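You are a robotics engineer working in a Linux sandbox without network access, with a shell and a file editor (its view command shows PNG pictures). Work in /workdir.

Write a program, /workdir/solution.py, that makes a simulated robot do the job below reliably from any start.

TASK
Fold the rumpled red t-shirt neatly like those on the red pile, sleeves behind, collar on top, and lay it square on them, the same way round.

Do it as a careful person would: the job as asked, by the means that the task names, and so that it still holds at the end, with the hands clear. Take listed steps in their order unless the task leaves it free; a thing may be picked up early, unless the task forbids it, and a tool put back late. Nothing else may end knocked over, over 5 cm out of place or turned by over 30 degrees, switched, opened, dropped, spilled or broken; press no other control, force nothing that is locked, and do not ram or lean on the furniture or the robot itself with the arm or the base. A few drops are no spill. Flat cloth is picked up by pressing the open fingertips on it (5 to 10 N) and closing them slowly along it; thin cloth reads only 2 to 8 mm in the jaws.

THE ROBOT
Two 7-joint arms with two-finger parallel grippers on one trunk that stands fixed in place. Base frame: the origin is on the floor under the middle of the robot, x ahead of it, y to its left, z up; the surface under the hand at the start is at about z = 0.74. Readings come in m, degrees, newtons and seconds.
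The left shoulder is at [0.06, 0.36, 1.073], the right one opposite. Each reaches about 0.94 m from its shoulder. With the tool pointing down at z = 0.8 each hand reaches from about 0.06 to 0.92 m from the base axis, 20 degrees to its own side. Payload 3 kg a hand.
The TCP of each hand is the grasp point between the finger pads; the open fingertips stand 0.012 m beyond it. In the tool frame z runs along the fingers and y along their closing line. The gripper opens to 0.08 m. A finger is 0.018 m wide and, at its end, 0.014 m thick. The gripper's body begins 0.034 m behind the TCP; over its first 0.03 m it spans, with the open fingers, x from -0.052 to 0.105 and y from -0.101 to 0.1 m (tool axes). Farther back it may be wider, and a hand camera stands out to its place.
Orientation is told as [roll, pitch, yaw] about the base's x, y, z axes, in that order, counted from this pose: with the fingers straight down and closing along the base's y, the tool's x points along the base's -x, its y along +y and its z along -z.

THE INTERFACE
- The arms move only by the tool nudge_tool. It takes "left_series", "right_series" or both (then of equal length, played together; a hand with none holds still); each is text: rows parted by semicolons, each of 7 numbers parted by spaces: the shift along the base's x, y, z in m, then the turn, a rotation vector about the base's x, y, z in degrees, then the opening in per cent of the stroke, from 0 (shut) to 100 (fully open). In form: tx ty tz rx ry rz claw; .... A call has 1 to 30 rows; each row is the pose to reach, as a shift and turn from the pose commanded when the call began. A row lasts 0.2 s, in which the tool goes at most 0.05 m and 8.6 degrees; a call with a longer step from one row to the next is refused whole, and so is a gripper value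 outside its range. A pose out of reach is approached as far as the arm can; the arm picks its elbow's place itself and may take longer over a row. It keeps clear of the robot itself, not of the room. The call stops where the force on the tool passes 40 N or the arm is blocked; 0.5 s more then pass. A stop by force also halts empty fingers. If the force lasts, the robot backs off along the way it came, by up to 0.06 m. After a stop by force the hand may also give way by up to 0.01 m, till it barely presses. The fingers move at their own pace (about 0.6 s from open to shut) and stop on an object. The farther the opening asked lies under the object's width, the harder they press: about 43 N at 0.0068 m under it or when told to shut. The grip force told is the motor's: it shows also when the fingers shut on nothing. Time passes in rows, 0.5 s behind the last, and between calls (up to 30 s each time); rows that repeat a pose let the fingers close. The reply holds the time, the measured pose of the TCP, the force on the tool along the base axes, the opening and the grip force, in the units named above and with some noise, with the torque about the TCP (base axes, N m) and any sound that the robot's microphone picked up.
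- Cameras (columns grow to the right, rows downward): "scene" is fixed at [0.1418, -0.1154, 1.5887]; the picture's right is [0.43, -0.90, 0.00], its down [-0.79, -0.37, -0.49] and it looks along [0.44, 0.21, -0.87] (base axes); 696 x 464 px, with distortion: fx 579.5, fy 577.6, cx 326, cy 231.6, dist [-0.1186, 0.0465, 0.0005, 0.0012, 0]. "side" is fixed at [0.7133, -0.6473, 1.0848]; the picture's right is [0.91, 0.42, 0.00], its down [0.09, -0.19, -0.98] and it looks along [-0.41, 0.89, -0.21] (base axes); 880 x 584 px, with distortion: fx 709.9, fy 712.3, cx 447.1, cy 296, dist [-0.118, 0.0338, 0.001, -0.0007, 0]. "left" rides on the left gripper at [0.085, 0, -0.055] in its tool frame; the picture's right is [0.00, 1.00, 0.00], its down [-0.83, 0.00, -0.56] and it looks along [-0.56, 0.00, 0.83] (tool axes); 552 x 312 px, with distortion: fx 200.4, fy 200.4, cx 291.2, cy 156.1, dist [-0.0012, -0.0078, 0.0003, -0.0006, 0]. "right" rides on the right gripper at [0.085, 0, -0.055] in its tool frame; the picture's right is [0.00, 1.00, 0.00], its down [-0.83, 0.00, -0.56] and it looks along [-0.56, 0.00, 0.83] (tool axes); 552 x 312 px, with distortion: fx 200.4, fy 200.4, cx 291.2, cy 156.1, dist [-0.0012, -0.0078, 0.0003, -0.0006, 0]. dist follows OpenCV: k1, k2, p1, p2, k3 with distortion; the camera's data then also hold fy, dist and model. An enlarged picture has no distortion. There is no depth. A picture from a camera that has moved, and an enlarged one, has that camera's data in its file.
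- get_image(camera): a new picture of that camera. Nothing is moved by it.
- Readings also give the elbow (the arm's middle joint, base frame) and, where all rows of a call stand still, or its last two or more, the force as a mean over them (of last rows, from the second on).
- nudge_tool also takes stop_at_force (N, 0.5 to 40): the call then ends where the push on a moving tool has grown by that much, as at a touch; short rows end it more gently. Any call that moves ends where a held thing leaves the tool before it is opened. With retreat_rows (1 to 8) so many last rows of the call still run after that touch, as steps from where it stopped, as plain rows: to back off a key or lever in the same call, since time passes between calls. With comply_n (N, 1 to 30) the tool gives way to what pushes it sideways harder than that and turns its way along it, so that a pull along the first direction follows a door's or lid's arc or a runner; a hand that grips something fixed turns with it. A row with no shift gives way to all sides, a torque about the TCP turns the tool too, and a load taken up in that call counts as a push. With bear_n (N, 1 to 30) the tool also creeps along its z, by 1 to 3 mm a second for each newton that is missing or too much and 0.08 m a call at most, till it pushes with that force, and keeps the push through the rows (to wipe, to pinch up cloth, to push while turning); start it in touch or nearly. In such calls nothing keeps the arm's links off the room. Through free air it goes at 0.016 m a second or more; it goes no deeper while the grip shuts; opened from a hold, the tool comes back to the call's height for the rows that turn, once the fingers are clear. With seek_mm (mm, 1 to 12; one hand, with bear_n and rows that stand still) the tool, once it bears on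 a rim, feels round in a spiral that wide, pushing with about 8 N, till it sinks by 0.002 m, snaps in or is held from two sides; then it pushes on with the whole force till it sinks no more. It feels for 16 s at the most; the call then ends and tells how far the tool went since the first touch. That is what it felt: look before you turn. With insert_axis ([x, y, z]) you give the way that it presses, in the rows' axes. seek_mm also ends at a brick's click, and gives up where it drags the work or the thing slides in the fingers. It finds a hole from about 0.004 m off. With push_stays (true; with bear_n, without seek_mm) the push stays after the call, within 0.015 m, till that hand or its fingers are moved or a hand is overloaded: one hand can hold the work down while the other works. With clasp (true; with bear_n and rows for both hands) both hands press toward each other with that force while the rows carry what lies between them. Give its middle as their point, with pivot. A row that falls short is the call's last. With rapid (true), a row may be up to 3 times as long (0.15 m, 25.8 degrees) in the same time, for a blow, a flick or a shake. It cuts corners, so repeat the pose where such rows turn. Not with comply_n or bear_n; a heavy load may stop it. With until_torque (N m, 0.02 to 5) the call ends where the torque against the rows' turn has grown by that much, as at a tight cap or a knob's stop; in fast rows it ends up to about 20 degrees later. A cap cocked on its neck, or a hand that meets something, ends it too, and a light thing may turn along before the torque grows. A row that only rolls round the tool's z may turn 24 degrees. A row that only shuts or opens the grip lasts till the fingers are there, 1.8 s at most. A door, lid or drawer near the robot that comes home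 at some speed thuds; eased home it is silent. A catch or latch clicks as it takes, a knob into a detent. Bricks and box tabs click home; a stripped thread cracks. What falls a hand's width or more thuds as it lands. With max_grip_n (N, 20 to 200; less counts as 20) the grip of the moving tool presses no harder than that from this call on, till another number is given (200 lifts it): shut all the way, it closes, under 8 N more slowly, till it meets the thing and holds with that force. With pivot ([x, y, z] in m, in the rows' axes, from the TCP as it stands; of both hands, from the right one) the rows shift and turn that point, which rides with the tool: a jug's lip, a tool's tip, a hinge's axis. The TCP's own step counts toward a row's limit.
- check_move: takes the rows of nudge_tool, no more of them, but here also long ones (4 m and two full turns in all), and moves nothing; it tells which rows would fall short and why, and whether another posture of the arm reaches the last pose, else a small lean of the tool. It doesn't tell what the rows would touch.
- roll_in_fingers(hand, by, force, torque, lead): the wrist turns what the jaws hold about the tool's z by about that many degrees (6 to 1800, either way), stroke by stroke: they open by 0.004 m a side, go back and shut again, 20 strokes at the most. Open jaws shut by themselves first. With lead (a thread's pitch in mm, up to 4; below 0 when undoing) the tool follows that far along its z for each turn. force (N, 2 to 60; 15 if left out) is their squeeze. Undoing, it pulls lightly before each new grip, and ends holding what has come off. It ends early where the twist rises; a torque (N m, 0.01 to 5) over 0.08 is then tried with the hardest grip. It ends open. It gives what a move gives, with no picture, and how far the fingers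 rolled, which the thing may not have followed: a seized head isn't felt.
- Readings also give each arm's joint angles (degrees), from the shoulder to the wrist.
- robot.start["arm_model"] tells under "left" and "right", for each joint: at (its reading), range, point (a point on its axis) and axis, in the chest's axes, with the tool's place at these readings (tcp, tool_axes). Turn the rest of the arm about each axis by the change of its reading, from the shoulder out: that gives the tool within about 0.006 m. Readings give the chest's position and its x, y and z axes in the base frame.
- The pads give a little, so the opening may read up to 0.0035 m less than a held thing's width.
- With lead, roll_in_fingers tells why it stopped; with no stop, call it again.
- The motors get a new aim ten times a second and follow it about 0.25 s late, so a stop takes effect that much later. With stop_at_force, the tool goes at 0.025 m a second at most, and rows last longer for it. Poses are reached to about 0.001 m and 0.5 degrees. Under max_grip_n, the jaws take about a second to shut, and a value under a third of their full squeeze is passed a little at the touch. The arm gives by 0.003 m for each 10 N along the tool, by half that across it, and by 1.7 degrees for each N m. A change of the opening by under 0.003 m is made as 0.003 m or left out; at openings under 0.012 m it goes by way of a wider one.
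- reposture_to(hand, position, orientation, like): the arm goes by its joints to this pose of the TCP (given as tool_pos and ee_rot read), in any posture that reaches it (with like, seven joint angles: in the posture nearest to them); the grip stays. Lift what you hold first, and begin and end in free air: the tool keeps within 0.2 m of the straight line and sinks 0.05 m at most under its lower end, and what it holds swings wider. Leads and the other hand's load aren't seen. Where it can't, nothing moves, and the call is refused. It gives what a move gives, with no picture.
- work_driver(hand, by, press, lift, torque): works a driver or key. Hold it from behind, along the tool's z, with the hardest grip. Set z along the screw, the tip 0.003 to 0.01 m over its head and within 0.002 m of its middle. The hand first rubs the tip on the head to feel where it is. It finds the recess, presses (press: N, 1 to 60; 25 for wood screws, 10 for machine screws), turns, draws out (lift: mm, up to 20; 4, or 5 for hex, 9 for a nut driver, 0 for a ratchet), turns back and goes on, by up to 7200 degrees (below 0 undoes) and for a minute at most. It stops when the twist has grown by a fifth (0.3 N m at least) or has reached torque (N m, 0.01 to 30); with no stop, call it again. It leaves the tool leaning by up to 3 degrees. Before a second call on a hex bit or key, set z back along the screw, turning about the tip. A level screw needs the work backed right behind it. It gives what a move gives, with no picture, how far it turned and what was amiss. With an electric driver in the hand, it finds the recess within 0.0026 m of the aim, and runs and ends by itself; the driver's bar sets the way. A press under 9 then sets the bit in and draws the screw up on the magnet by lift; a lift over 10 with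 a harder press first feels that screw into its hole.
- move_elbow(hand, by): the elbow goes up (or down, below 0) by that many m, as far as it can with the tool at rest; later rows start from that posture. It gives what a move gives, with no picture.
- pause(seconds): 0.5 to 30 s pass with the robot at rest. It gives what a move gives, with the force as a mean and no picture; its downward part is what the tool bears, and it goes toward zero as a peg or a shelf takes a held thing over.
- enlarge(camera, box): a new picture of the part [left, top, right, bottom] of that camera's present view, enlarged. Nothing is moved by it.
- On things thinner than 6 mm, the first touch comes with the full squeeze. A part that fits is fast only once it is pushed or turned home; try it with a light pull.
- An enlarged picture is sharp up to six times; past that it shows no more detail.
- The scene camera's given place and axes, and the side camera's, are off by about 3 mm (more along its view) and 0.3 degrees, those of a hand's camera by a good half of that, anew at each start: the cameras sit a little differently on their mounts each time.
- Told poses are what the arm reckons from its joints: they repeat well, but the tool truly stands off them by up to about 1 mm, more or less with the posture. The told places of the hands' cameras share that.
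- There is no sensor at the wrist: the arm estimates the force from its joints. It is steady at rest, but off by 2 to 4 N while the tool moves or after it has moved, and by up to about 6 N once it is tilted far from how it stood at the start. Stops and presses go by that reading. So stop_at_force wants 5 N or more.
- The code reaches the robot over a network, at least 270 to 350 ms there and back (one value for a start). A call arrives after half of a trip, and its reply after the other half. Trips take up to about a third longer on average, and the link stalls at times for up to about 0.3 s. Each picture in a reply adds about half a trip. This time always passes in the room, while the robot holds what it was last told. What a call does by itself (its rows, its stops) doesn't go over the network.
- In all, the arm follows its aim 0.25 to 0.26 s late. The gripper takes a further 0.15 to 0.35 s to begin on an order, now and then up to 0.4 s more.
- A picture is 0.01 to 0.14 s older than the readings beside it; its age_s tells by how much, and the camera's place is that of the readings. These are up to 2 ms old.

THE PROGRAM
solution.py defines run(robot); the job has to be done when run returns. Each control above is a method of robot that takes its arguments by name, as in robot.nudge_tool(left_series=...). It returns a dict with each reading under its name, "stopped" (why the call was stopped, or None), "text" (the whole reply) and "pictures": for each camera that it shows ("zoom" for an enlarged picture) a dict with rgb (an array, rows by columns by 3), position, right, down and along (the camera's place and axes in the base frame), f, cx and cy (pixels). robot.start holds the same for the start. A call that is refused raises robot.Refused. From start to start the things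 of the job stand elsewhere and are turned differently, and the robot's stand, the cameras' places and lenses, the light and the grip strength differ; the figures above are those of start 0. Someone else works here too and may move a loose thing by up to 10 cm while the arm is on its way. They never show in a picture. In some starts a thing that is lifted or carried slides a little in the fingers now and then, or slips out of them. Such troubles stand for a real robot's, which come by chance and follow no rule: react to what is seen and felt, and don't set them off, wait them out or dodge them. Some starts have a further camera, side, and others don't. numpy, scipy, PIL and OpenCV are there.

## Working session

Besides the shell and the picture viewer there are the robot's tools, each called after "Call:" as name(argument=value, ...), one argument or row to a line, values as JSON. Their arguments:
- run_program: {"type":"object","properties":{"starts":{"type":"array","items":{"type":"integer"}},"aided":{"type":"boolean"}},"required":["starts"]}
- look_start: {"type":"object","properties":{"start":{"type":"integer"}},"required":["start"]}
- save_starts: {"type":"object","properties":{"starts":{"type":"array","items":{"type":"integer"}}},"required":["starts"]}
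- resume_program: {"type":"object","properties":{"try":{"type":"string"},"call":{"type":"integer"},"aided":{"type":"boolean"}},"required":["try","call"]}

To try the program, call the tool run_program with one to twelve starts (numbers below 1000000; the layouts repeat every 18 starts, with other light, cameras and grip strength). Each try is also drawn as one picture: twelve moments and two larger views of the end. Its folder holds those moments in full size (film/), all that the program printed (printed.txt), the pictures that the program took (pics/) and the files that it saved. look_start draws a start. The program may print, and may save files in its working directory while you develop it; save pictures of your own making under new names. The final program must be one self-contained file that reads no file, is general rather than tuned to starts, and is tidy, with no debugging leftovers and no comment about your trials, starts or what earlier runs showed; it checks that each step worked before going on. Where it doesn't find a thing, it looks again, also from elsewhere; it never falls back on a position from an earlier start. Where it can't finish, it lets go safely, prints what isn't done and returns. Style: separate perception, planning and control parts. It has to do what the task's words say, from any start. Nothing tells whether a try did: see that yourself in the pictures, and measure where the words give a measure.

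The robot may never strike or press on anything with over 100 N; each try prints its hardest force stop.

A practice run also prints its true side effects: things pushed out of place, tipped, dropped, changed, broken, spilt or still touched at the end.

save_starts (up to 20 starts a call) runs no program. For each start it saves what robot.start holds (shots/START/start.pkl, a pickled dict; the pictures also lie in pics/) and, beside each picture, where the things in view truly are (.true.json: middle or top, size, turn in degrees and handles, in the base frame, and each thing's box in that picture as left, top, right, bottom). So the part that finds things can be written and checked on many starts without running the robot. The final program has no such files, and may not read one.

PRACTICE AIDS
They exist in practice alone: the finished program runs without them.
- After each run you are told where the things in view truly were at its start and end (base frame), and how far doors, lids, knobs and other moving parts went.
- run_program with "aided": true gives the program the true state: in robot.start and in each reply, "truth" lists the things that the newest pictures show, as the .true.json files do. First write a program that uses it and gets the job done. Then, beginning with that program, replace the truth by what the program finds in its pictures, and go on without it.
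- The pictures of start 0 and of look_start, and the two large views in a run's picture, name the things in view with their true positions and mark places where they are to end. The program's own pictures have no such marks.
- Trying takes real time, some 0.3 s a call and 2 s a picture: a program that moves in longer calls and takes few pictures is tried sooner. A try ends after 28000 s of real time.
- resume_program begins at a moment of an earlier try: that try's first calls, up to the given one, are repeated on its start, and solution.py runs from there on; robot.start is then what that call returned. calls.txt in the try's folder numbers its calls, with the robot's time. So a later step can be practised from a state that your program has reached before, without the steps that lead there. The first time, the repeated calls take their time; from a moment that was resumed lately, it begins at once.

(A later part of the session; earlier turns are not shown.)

View /workdir/view/a.png

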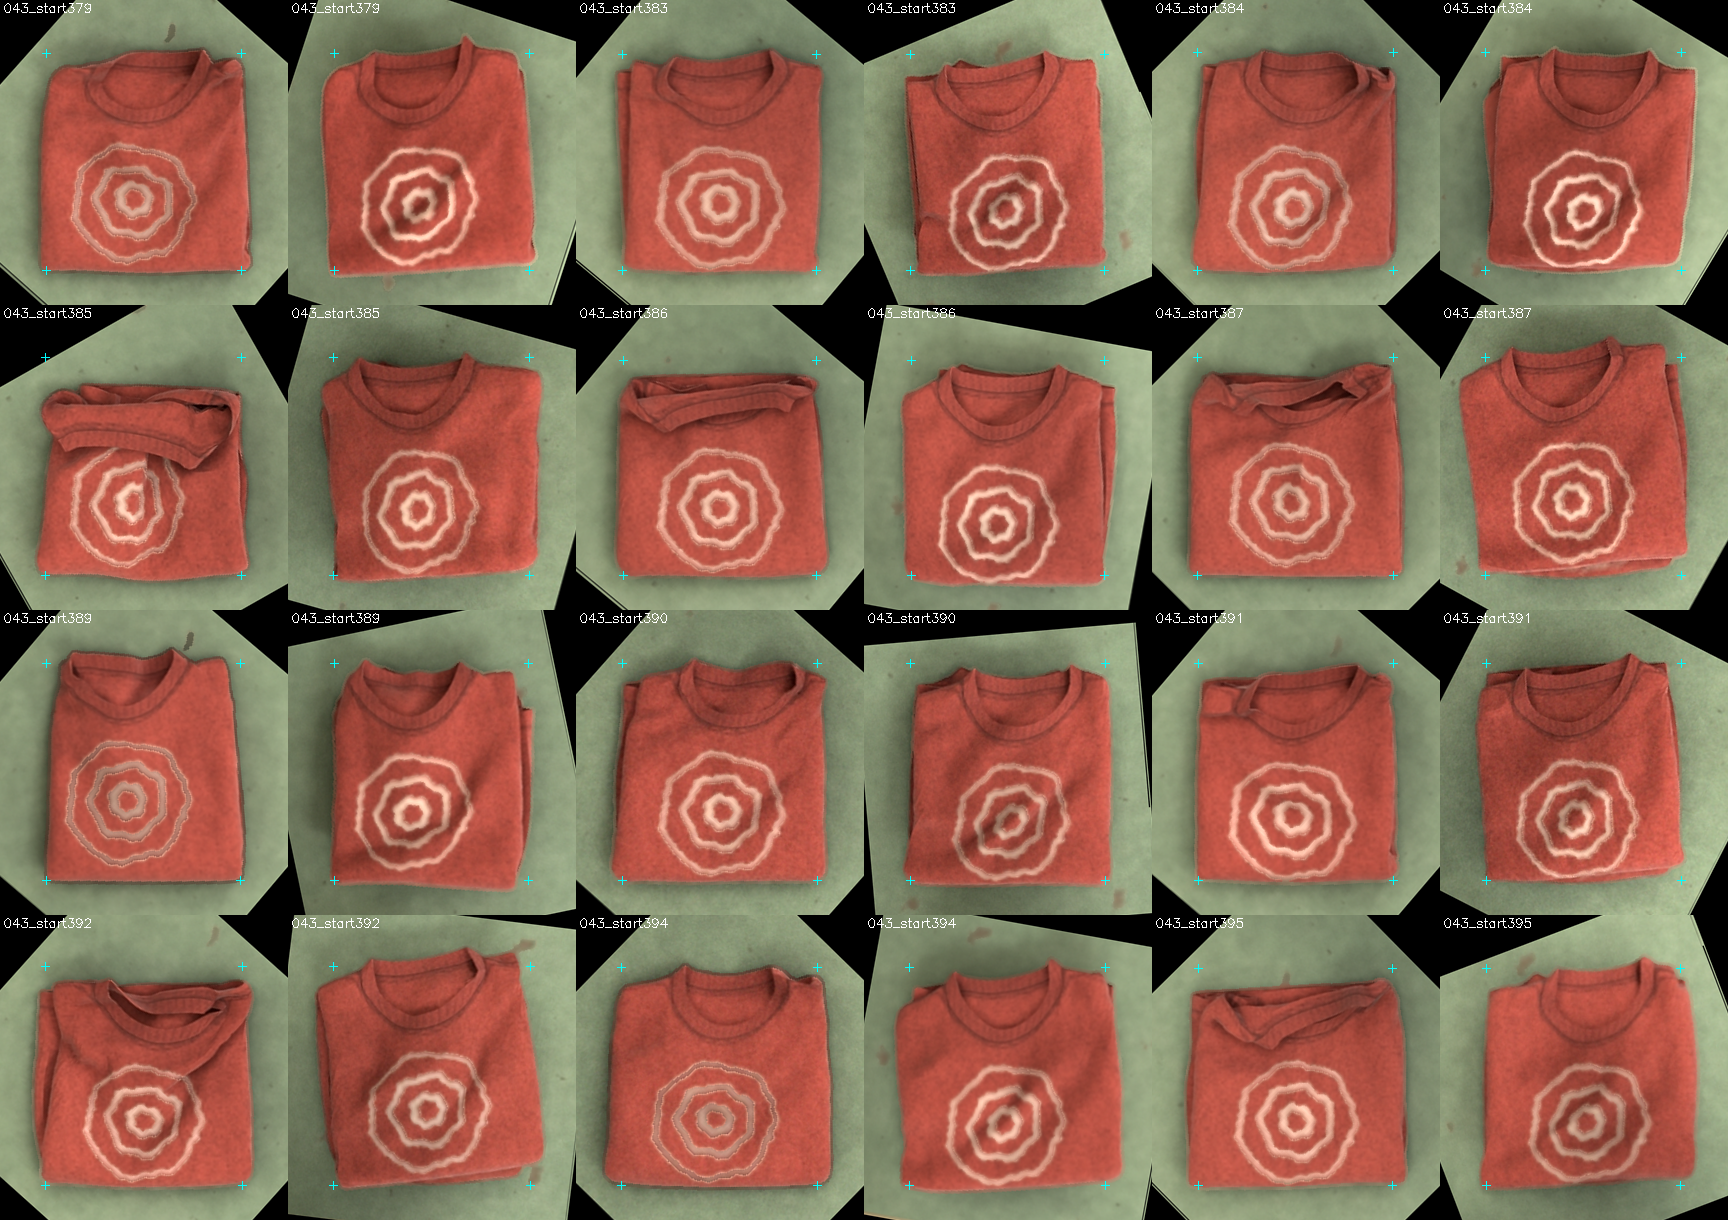

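```bash
cd /workdir && ls && wc -l src/*.py && cat build.sh && cat src/a_head.py src/b_see.py
```

```text
bt.py
bt2.py
build.sh
cast.py
dev
dry.py
el.py
fake.py
fk.sh
fp.py
fv.py
kin.py
last.py
lg.sh
lm.py
lowv.py
mkres.py
mont.py
nk.py
ob.py
ortho.py
ov.py
pe.py
pf.py
pics
pics.py
pk.py
pl.py
pt.py
runs
seq.py
shots
solution.py
src
src_026
src_029
src_033
src_034
src_036
src_039
start0
sub.py
sw.py
te.py
tp1.py
tp2.py
tt.py
tv.py
tvw.py
util.py
view
vv.py
   70 src/a_head.py
  408 src/b_see.py
  359 src/c_plan.py
  159 src/d_ctl.py
  230 src/e_job.py
 1226 total
#!/bin/bash
cd /workdir; cat src/a_head.py src/b_see.py src/c_plan.py src/d_ctl.py src/e_job.py "$@" > solution.py; python3 -c "import solution"
"""Fold a rumpled t-shirt and lay it on the pile of folded ones.

The shirt is hung up and laid out until it lies flat and face down. Its sides are then folded over its back, its
collar end over its hem, and the left hand carries the packet to the pile. A hand camera checks every step.

Lengths are in metres, angles in degrees, and places in the robot's base frame unless said otherwise.
"""
from collections import namedtuple
from contextlib import suppress
from itertools import chain, permutations

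import cv2
import numpy as np
from scipy import ndimage
from scipy.spatial import cKDTree
from scipy.spatial.transform import Rotation

TABLE_Z = 0.74
CLOTH_Z, PILE_Z = TABLE_Z + 0.005, TABLE_Z + 0.04
HANDS = ("left", "right")
SIDE = {"left": 1, "right": -1}
OTHER = {"left": "right", "right": "left"}


# ---------------------------------------------------------------------------------------------------------------------
# Geometry
# ---------------------------------------------------------------------------------------------------------------------

def unit(angle):
    return np.array([np.cos(np.radians(angle)), np.sin(np.radians(angle))])


def heading(vector):
    return np.degrees(np.arctan2(vector[1], vector[0]))


def wrap(angle):
    return (angle + 180) % 360 - 180


def distance(a, b):
    return float(np.linalg.norm(np.subtract(a, b)))


def at(point, z):
    return np.array([point[0], point[1], z])


def sample(corners, step=0.004):
    """Evenly spaced points along a polyline."""
    corners = np.asarray(corners, float)
    along = np.r_[0, np.cumsum(np.linalg.norm(np.diff(corners, axis=0), axis=1))]
    marks = np.linspace(0, along[-1], max(2, round(along[-1] / step) + 1))
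    return np.column_stack([np.interp(marks, along, column) for column in corners.T])


class Frame(namedtuple("Frame", "origin angle")):
    """A frame on the table: its first axis points along the angle, its second to the left of that."""

    @property
    def axes(self):
        return np.array([unit(self.angle), unit(self.angle + 90)])

    def world(self, local):
        return self.origin + np.asarray(local, float) @ self.axes

    def local(self, world):
        return (np.asarray(world, float) - self.origin) @ self.axes.T


# ---------------------------------------------------------------------------------------------------------------------
# Perception
# ---------------------------------------------------------------------------------------------------------------------

# The flat shirt in its own frame: the origin lies between the two ends of the neck, the first axis points from the hem
# to the collar. Edges run anticlockwise.
LENGTH = 0.383
HALF_WIDTH = 0.143
HANGER = np.array([-0.058, 0.151])      # where a shoulder is held so that its sleeve stays spread
NECK_EDGE = [(-0.038, -0.124), (-0.013, -0.060), (0, -0.049), (-0.008, -0.028), (-0.011, 0),
             (-0.008, 0.028), (0, 0.049), (-0.013, 0.060), (-0.038, 0.124)]
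TOP_EDGE = [(-0.112, -0.222), *NECK_EDGE, (-0.112, 0.222)]
BODY_CELL = 0.004

# The logarithms of red, green and blue over green, in white light.
CLOTH_HUE, TABLE_HUE = np.array([0.78, 0, -0.17]), np.array([-0.09, 0, -0.24])

Edge = namedtuple("Edge", "point outward")
Corner = namedtuple("Corner", "point along inward")
Top = namedtuple("Top", "frame edges")
Body = namedtuple("Body", "frame folded straight smooth")
Site = namedtuple("Site", "near far right left")


class Packet(namedtuple("Packet", "frame length width ink body")):
    """A folded shirt. Its frame points from the middle of the fold to the collar. Ink and body are points of its print
    and of all of it, in that frame."""

    def landmarks(self):
        """Its length and width, how far its print ends from the collar end, and how far that lies off the middle."""
        low, high = np.percentile(self.ink, (2, 98), axis=0)
        return np.array([self.length, self.width, self.length - high[0], (low[1] + high[1]) / 2])

    def resembles(self, pile):
        filled = len(self.body) * BODY_CELL ** 2 / (self.length * self.width)
        return filled > 0.85 and np.all(np.abs(self.landmarks() - pile.landmarks()) < 0.028)

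    def corners(self, margin=0):
        """The left and right corners of the fold, then the right and left ones of the collar end."""
        low, high, out = -margin, self.length + margin, self.width / 2 + margin
        return self.frame.world([(low, out), (low, -out), (high, -out), (high, out)])

    def laid_on(self, pile):
        """The packet in its place on a pile. A short one lies flush at the fold, as its collar may still unroll."""
        spare = min(pile.length - self.length, 0)
        return self._replace(frame=Frame(pile.frame.world((spare / 2, 0)), pile.frame.angle))

    def misfit(self, pile):
        """How far its edges lie from where they belong on a pile, at worst."""
        return np.abs((self.corners() - self.laid_on(pile).corners()) @ pile.frame.axes.T).max()


def project(picture, points):
    """Pixels at which a picture shows the given points."""
    offset = points - np.asarray(picture["position"])
    depth = np.maximum(offset @ np.asarray(picture["along"]), 1e-3)
    x, y = offset @ np.asarray(picture["right"]) / depth, offset @ np.asarray(picture["down"]) / depth
    if picture.get("dist") is not None:
        k1, k2, p1, p2, k3 = picture["dist"]
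        r2 = np.minimum(x * x + y * y, 3.0)
        gain = 1 + r2 * (k1 + r2 * (k2 + r2 * k3))
        x, y = x * gain + 2 * p1 * x * y + p2 * (r2 + 2 * x * x), y * gain + p1 * (r2 + 2 * y * y) + 2 * p2 * x * y
    return np.stack([picture["cx"] + picture["f"] * x, picture["cy"] + picture.get("fy", picture["f"]) * y], axis=-1)


class TopView:
    """A level plane seen from straight above, with masks of red cloth and bare table. Rows run along x, columns
    along y. Where a picture shows neither cloth nor table, the next one fills in."""

    def __init__(self, pictures, z, low, high, cell=0.001):
        self.low, self.cell = np.asarray(low, float), cell
        x, y = np.meshgrid(*(np.arange(a, b, cell) for a, b in zip(low, high)), indexing="ij")
        plane = np.stack([x, y, np.full_like(x, z)], axis=-1)
        self.rgb = np.zeros(x.shape + (3,), np.float32)
        self.red, self.table = np.zeros(x.shape, bool), np.zeros(x.shape, bool)
        for picture in pictures:
            pixels = project(picture, plane).astype(np.float32)
            rgb = cv2.remap(np.asarray(picture["rgb"], np.float32), pixels, None, cv2.INTER_LINEAR)
            fresh = ~self.red & ~self.table & (rgb.sum(axis=2) > 0)
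            rgb = self.balanced(rgb)
            red, table = self.classify(rgb)
            self.rgb[fresh] = rgb[fresh]
            self.red |= red & fresh
            self.table |= table & fresh

    @staticmethod
    def classify(rgb):
        r, g, b = np.moveaxis(cv2.GaussianBlur(rgb, (0, 0), 1.0), -1, 0)
        red = (r > 1.45 * g) & (g - b < 0.36 * (r - b)) & (r > 20)
        table = (g > r) & (g > 1.12 * b) & (g > 20)
        return red, table

    def balanced(self, rgb):
        """Colours without the camera's cast. It is judged by the table, for which the cloth gives a first guess."""
        hue = np.log(cv2.GaussianBlur(rgb, (0, 0), 1.0) + 1)
        hue -= hue[..., 1:2].copy()
        cloth = ndimage.binary_opening(self.classify(rgb)[0], iterations=2)
        guesses = [np.zeros(3)] + ([np.median(hue[cloth], axis=0) - CLOTH_HUE] if cloth.sum() > 100 else [])
        table = max((np.all(np.abs(hue - np.clip(guess, -0.12, 0.12) - TABLE_HUE) < (0.15, 1, 0.06), axis=-1)
                     for guess in guesses), key=np.sum)
        cast = np.median(hue[table], axis=0) - TABLE_HUE if table.sum() > 100 else guesses[-1]
        return rgb * np.exp(-cast).astype(np.float32)

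    def world(self, cells):
        return self.low + np.asarray(cells, float) * self.cell

    def read(self, layer, points):
        cells = np.moveaxis((np.asarray(points) - self.low) / self.cell, -1, 0)
        return ndimage.map_coordinates(np.asarray(layer, np.float32), cells, order=1)

    def differs(self, other):
        """Whether cloth lies where another view of the same plane shows table, or the other way round."""
        swapped = ndimage.binary_opening(self.red & other.table | self.table & other.red, iterations=2)
        return swapped.sum() * self.cell ** 2 > 0.001

    def covered(self, polygon):
        cells = np.round((polygon - self.low) / self.cell).astype(np.int32)
        return cv2.fillPoly(np.zeros(self.red.shape, np.uint8), [cells[:, ::-1].copy()], 1) > 0

    def garments(self, without=None):
        """The large patches of red cloth, largest first, leaving out a packet if one is given."""
        pale = ~self.table & (self.rgb[..., 1] > 1.3 * np.median(self.rgb[self.red, 1] if self.red.any() else 0))
        cloth = self.red | pale & ndimage.binary_closing(self.red, iterations=round(0.006 / self.cell))
        if without:
            cloth &= ~self.covered(without.corners(0.01))
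        labels, _ = ndimage.label(ndimage.binary_fill_holes(ndimage.binary_opening(cloth, iterations=2)))
        areas = np.bincount(labels.ravel()) * self.cell ** 2
        return [Garment(self, labels == k) for k in np.argsort(-areas) if k > 0 and areas[k] > 0.012]


def table_view(pictures):
    return TopView(pictures, CLOTH_Z, (0.15, -0.7), (1.1, 0.7), 0.0025)


class Garment:
    """One patch of red cloth in a top view. Its outline runs anticlockwise."""
    STEP = 0.002

    def __init__(self, view, mask):
        self.view, self.mask = view, mask
        self.area = mask.sum() * view.cell ** 2
        self.centre = view.world(np.argwhere(mask).mean(axis=0))
        contours, _ = cv2.findContours(mask.astype(np.uint8), cv2.RETR_EXTERNAL, cv2.CHAIN_APPROX_NONE)
        ring = view.world(max(contours, key=len)[:, 0, ::-1])
        if cv2.contourArea(ring.astype(np.float32), oriented=True) < 0:
            ring = ring[::-1]
        ring = ndimage.gaussian_filter1d(ring, 1.5, axis=0, mode="wrap")
        self.outline = sample(np.vstack([ring, ring[:1]]), self.STEP)[:-1]
        tangents = self.shifted(0.006) - self.shifted(-0.006)
        self.normals = tangents[:, ::-1] * (1, -1) / np.maximum(np.linalg.norm(tangents, axis=1), 1e-6)[:, None]
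        ahead, behind = self.shifted(0.016) - self.outline, self.outline - self.shifted(-0.016)
        self.turn = wrap(heading(ahead.T) - heading(behind.T))
        self.tree = cKDTree(self.outline)

    def shifted(self, way):
        return np.roll(self.outline, -round(way / self.STEP), axis=0)

    def stretch(self, index, start, end):
        """Indices of the outline from one way to another, counted from an index."""
        first, last = sorted((round(start / self.STEP), round(end / self.STEP)))
        return (index + np.arange(first, last + 1)) % len(self.outline)

    def edge_near(self, point):
        index = self.tree.query(point)[1]
        return Edge(self.outline[index], heading(self.normals[self.stretch(index, -0.008, 0.008)].mean(axis=0)))

    def print_mask(self):
        """Where the pale print shows."""
        r, g, _ = np.moveaxis(cv2.GaussianBlur(self.view.rgb, (0, 0), 1.0), -1, 0)
        inner = ndimage.binary_erosion(self.mask, iterations=round(0.006 / self.view.cell))
        return inner & (g > 0.62 * r) & (g > 1.45 * np.median(g[inner])) & ~self.view.table

    def print_points(self):
        return self.view.world(np.argwhere(self.print_mask()))

    def print_area(self):
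        return self.print_mask().sum() * self.view.cell ** 2

    def corners(self, least_turn=45):
        """Indices of the outline's sharp, convex corners."""
        peaks = self.turn == ndimage.maximum_filter1d(self.turn, 15, mode="wrap")
        return np.flatnonzero(peaks & (self.turn > least_turn))

    def corner(self, index, sense):
        """A corner with the edge that leaves it anticlockwise (sense 1) or clockwise (sense -1)."""
        along = heading(self.shifted(0.035 * sense)[index] - self.shifted(0.006 * sense)[index])
        return Corner(self.outline[index], along, along + 90 * sense)

    def stitching(self):
        """For each point of the outline, how clearly a dark line of stitches runs beside it."""
        depths = np.arange(0.004, 0.0225, 0.001)
        shade = self.view.read(self.view.rgb[..., 0], self.outline[:, None] - self.normals[:, None] * depths[:, None])
        shade = ndimage.gaussian_filter(np.log(shade + 5), (2.0, 0.7), mode=("wrap", "nearest"))
        return (np.minimum(shade[:, :-8], shade[:, 8:]) - shade[:, 4:-4]).max(axis=1)

    def fit(self, edges, frames, keep=6):
        """Lay model edges on the outline, from several first guesses. Gives the best frame and its mean error."""
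        parts = [sample(edge) for edge in edges]
        points = np.vstack(parts)
        normals = np.vstack([np.gradient(part, axis=0)[:, ::-1] * (1, -1) for part in parts])
        normals /= np.linalg.norm(normals, axis=1)[:, None]

        def match(frame):
            placed = frame.world(points)
            gaps, index = self.tree.query(placed)
            facing = np.sum(self.normals[index] * (normals @ frame.axes), axis=1) > 0.4
            return placed, index, np.where(facing, gaps, np.maximum(gaps, 0.012))

        def error(frame):
            return float(np.minimum(match(frame)[2], 0.015).mean())

        def refine(frame):
            for scale in np.repeat([0.02, 0.01, 0.005], 4):
                placed, index, gaps = match(frame)
                normal, arm = self.normals[index], placed - frame.origin
                slopes = np.column_stack([normal, arm[:, 0] * normal[:, 1] - arm[:, 1] * normal[:, 0]])
                weighted = slopes.T / (1 + (gaps / scale) ** 2) ** 2
                offsets = np.sum((self.outline[index] - placed) * normal, axis=1)
                step = np.linalg.solve(weighted @ slopes + np.diag([0.1, 0.1, 0.001]), weighted @ offsets)
                frame = Frame(frame.origin + step[:2], wrap(frame.angle + np.degrees(step[2])))
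            return frame

        best = min((refine(frame) for frame in sorted(frames, key=error)[:keep]), key=error)
        return best, error(best)

    def gaps(self, frame, edge):
        """How far the points of a model edge lie from the outline."""
        return self.tree.query(frame.world(sample(edge)))[0]

    def chords(self, way):
        """Frames on chords of the outline that span twice a way along it, pointing outward."""
        ends = zip(self.shifted(way)[::3], self.shifted(-way)[::3])
        return [Frame((a + b) / 2, heading(a - b) - 90) for a, b in ends]


def body_edges(out):
    """The model's edges for a shirt whose sides lie so far out from its middle."""
    edges = {side: [(-0.19, side * out[side]), (-0.37, side * out[side])][::side] for side in (1, -1)}
    edges["neck"] = [point for point in NECK_EDGE if -out[-1] < point[1] < out[1]]
    edges["hem"] = [(-LENGTH, out[1] - 0.015), (-LENGTH, 0.015 - out[-1])]
    return edges


def sleeve_reach(shirt, frame, side):
    along, across = frame.local(shirt.outline).T
    return (side * across[along > -0.2]).max(initial=0)


def find_open_body(shirt):
    """A shirt that lies spread out, or None. It is straight where its edges are all in their places, and smooth where
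    its sleeves and hem corners are out as well."""
    if shirt.area < 0.095:
        return None
    edges = body_edges({1: HALF_WIDTH, -1: HALF_WIDTH})
    from_hem = [Frame(hem.world((-LENGTH, 0)), hem.angle + 180) for hem in shirt.chords(HALF_WIDTH - 0.015)]
    frame, error = shirt.fit(edges.values(), shirt.chords(0.052) + from_hem)
    sleeve = min(sleeve_reach(shirt, frame, side) for side in (1, -1))
    if error > 0.007 or sleeve < 0.165:
        return None
    straight = sleeve > 0.18 and max(shirt.gaps(frame, edge).mean() for edge in edges.values()) < 0.009
    corner = max(shirt.gaps(frame, [(-LENGTH + 0.07, side * HALF_WIDTH), (-LENGTH, side * HALF_WIDTH)]).max()
                 for side in (1, -1))
    return Body(frame, (), straight, straight and sleeve > 0.205 and corner < 0.015)


def find_folded_body(shirt, half_width, angle):
    """A shirt that lies at its full length along about an angle, with one or both sides folded in, or None."""
    guesses = [frame for frame in shirt.chords(0.052) if abs(wrap(frame.angle - angle)) < 45]
    options = []
    for folded in [(1,), (-1,)] if shirt.area > 0.079 else [(1, -1)]:
        edges = body_edges({side: half_width if side in folded else HALF_WIDTH for side in (1, -1)})
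        options.append((*shirt.fit(edges.values(), guesses), folded, edges))
    frame, error, folded, edges = min(options, key=lambda option: option[1])
    if len(folded) == 1:
        frame, _ = shirt.fit([edge for name, edge in edges.items() if name not in folded], [frame])
    strays = max((side * frame.local(shirt.outline)[:, 1]).max() for side in folded) - half_width
    neck = shirt.gaps(frame, edges["neck"]).mean()
    return Body(frame, folded, True, True) if error < 0.0065 and strays < 0.03 and neck < 0.011 else None


def find_top(shirt):
    """The edge from one sleeve's tip over the collar to the other's, where it lies open, or None."""
    model = sample(TOP_EDGE) @ (1, 1j)
    options = []
    for first, last in permutations(shirt.corners(35), 2):
        way = (last - first) % len(shirt.outline) * shirt.STEP
        if 0.42 < way < 0.58:
            edge = shirt.outline[shirt.stretch(first, 0, way)]
            top = edge[np.linspace(0, len(edge) - 1, len(model)).astype(int)] @ (1, 1j)
            turn = np.exp(1j * np.angle(np.vdot(model - model.mean(), top - top.mean())))
            origin = top.mean() - model.mean() * turn
            frame = Frame(np.array([origin.real, origin.imag]), np.angle(turn, deg=True))
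            options.append((np.abs(top - origin - model * turn).mean(), frame, edge))
    error, frame, edge = min(options, key=lambda option: option[0], default=(1, None, None))
    if error > 0.0165 or shirt.area < 0.079:
        return None
    inset = round(distance(HANGER, TOP_EDGE[-1]) / shirt.STEP)
    return Top(frame, {-1: shirt.edge_near(edge[inset]), 1: shirt.edge_near(edge[-1 - inset])})


def top_of(shirt, frame):
    """The top edge of a shirt whose frame is known."""
    return Top(frame, {side: shirt.edge_near(frame.world(HANGER * (1, side))) for side in (1, -1)})


def side_corners(shirt, frame, face_down):
    """The sleeve's tip and the hem corner on each side of a shirt whose frame is known. A side whose sleeve is out
    comes first, then the side by which the shirt comes to lie face down."""
    corners, preferred = shirt.corners(35), -1 if (wrap(frame.angle) > 0) == face_down else 1
    for side in sorted((preferred, -preferred), key=lambda side: sleeve_reach(shirt, frame, side) < 0.19):
        places = frame.world(np.array([TOP_EDGE[-1], (-LENGTH, HALF_WIDTH)]) * (1, side))
        yield [shirt.corner(min(corners, key=lambda k: distance(shirt.outline[k], place)), side) for place in places]


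def cuff_and_hem_corners(shirt):
    """Pairs of a cuff's corner and the hem's, likeliest first, each with the way in which its stitched edge leaves it.

    Both are stitched stretches of the outline between two corners: a cuff is short and straight, the hem long. Where
    they are hidden, other corners stand in, so that hanging brings them out."""
    corners, stitched, count = shirt.corners(), np.clip(shirt.stitching() / 0.05, 0, 1), len(shirt.outline)
    if len(corners) < 3:
        corners = shirt.corners(15)
    cuffs, hems = [], []
    for first, last in zip(corners, np.roll(corners, -1)):
        way = (last - first) % count * shirt.STEP
        if way < 0.05:
            continue
        chord = distance(shirt.outline[first], shirt.outline[last])
        evidence = stitched[shirt.stretch(first, 0.01, way - 0.01)].mean()
        square = sum(min(shirt.turn[index], 80) for index in (first, last)) / 160
        ends = [(first, 1), (last, -1)]
        hems.append((way > 0.12, evidence * min(way, 0.25), ends))
        cuffs.append((way <= 0.12, 0.3 * evidence + square + 4 * chord / way - 15 * abs(chord - 0.088), ends))
    for *_, cuff_ends in sorted(cuffs, reverse=True):
        middle = np.mean([shirt.outline[index] for index, _ in cuff_ends], axis=0)
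        cuff = max(cuff_ends, key=lambda end: distance(shirt.outline[end[0]], shirt.shifted(-0.04 * end[1])[end[0]]))
        for *_, hem_ends in sorted(hems, reverse=True):
            hem = min(hem_ends, key=lambda end: distance(shirt.outline[end[0]], middle))
            if distance(shirt.outline[cuff[0]], shirt.outline[hem[0]]) > 0.15:
                yield shirt.corner(*cuff), shirt.corner(*hem)


def measure_packet(garment):
    """A folded shirt that lies print up, or None."""
    ink = garment.print_points()
    if len(ink) * garment.view.cell ** 2 < 0.0004:
        return None
    centre, _, angle = cv2.minAreaRect(garment.outline.astype(np.float32))
    angle = min(angle + np.arange(0, 360, 90), key=lambda a: unit(a) @ (ink.mean(axis=0) - centre))
    frame = Frame(np.array(centre), angle)
    for _ in range(3):
        local, facing = frame.local(garment.outline), wrap(heading(garment.normals.T) - frame.angle)
        left, right, fold = (np.abs(wrap(facing - side)) < 25 for side in (90, -90, 180))
        if min(left.sum(), right.sum(), fold.sum()) < 10:
            return None
        twist = np.median(np.r_[facing[left] - 90, facing[right] + 90, wrap(facing[fold] - 180)])
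        high, low, back = np.median(local[left, 1]), np.median(local[right, 1]), np.median(local[fold, 0])
        frame = Frame(frame.world((back, (high + low) / 2)), wrap(frame.angle + twist))
    skip = round(BODY_CELL / garment.view.cell)
    body = garment.view.world(skip * np.argwhere(garment.mask[::skip, ::skip]))
    return Packet(frame, frame.local(garment.outline)[:, 0].max(), high - low, frame.local(ink), frame.local(body))


def find_on_pile(heap, pile, packet):
    """A packet, measured before on the table, where it now lies on the pile or across its edge. Its round print tells
    its place, and what it hides of the table its turn."""
    view, ink, body = heap.view, packet.ink, packet.body
    hub = (ink.min(axis=0) + ink.max(axis=0)) / 2
    pale = ndimage.gaussian_filter(heap.print_mask().astype(np.float32), 1.5)
    stamp = np.zeros((401, 401), np.float32)
    stamp[tuple((np.round((ink - hub) @ pile.frame.axes / view.cell).astype(int) + 200).T)] = 1
    match = cv2.filter2D(pale, -1, stamp, borderType=cv2.BORDER_CONSTANT)
    centre = view.world(np.unravel_index(match.argmax(), match.shape))
    cover = (heap.mask & ~view.covered(pile.corners(0.003))).astype(np.float32) - view.table

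    def score(frame):
        return view.read(pale, frame.world(ink)).mean() + 5 * view.read(cover, frame.world(body)).mean()

    frames = [Frame(Frame(centre, angle).world(-hub), angle) for angle in pile.frame.angle + np.arange(-60, 61)]
    return packet._replace(frame=max(frames, key=score))


def pile_under(heap, pile, packet):
    """The pile as it lies under a packet. Where its top shirt was pushed along, it lies halfway between the two."""
    along, across = pile.frame.local(heap.outline).T
    edge = np.median(along[(np.abs(across) < 0.06) & (along < pile.length / 2)])
    pushed = edge < min(0, pile.frame.local(packet.frame.origin)[0] - 0.012)
    return pile._replace(frame=Frame(pile.frame.world((edge / 2, 0)), pile.frame.angle)) if pushed else pile


def overhang(heap, pile):
    """How far cloth reaches beyond a pile's edges."""
    half = np.array([pile.length, pile.width]) / 2
    return (np.abs(pile.frame.local(heap.outline) - (half[0], 0)) - half).max()


def find_site(view, shirt, pile):
    """The clear part of the table round the shirt."""
    clear = view.table | ndimage.binary_dilation(shirt.mask, iterations=round(0.012 / view.cell))
    x, y = (view.low[k] + view.cell * np.arange(clear.shape[k]) for k in (0, 1))
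    rows = clear[:, np.abs(y - shirt.centre[1]) < 0.25].mean(axis=1) > 0.6
    near, far = x[rows][[0, -1]]
    band = ndimage.binary_closing(clear, iterations=2)[(x > near + 0.03) & (x < near + 0.45)]
    blocked = y[band.mean(axis=0) < 0.9]
    right = max(blocked[blocked < min(shirt.centre[1], 0) - 0.1], default=-0.4)
    return Site(near, far, right, pile.outline[:, 1].min())
```

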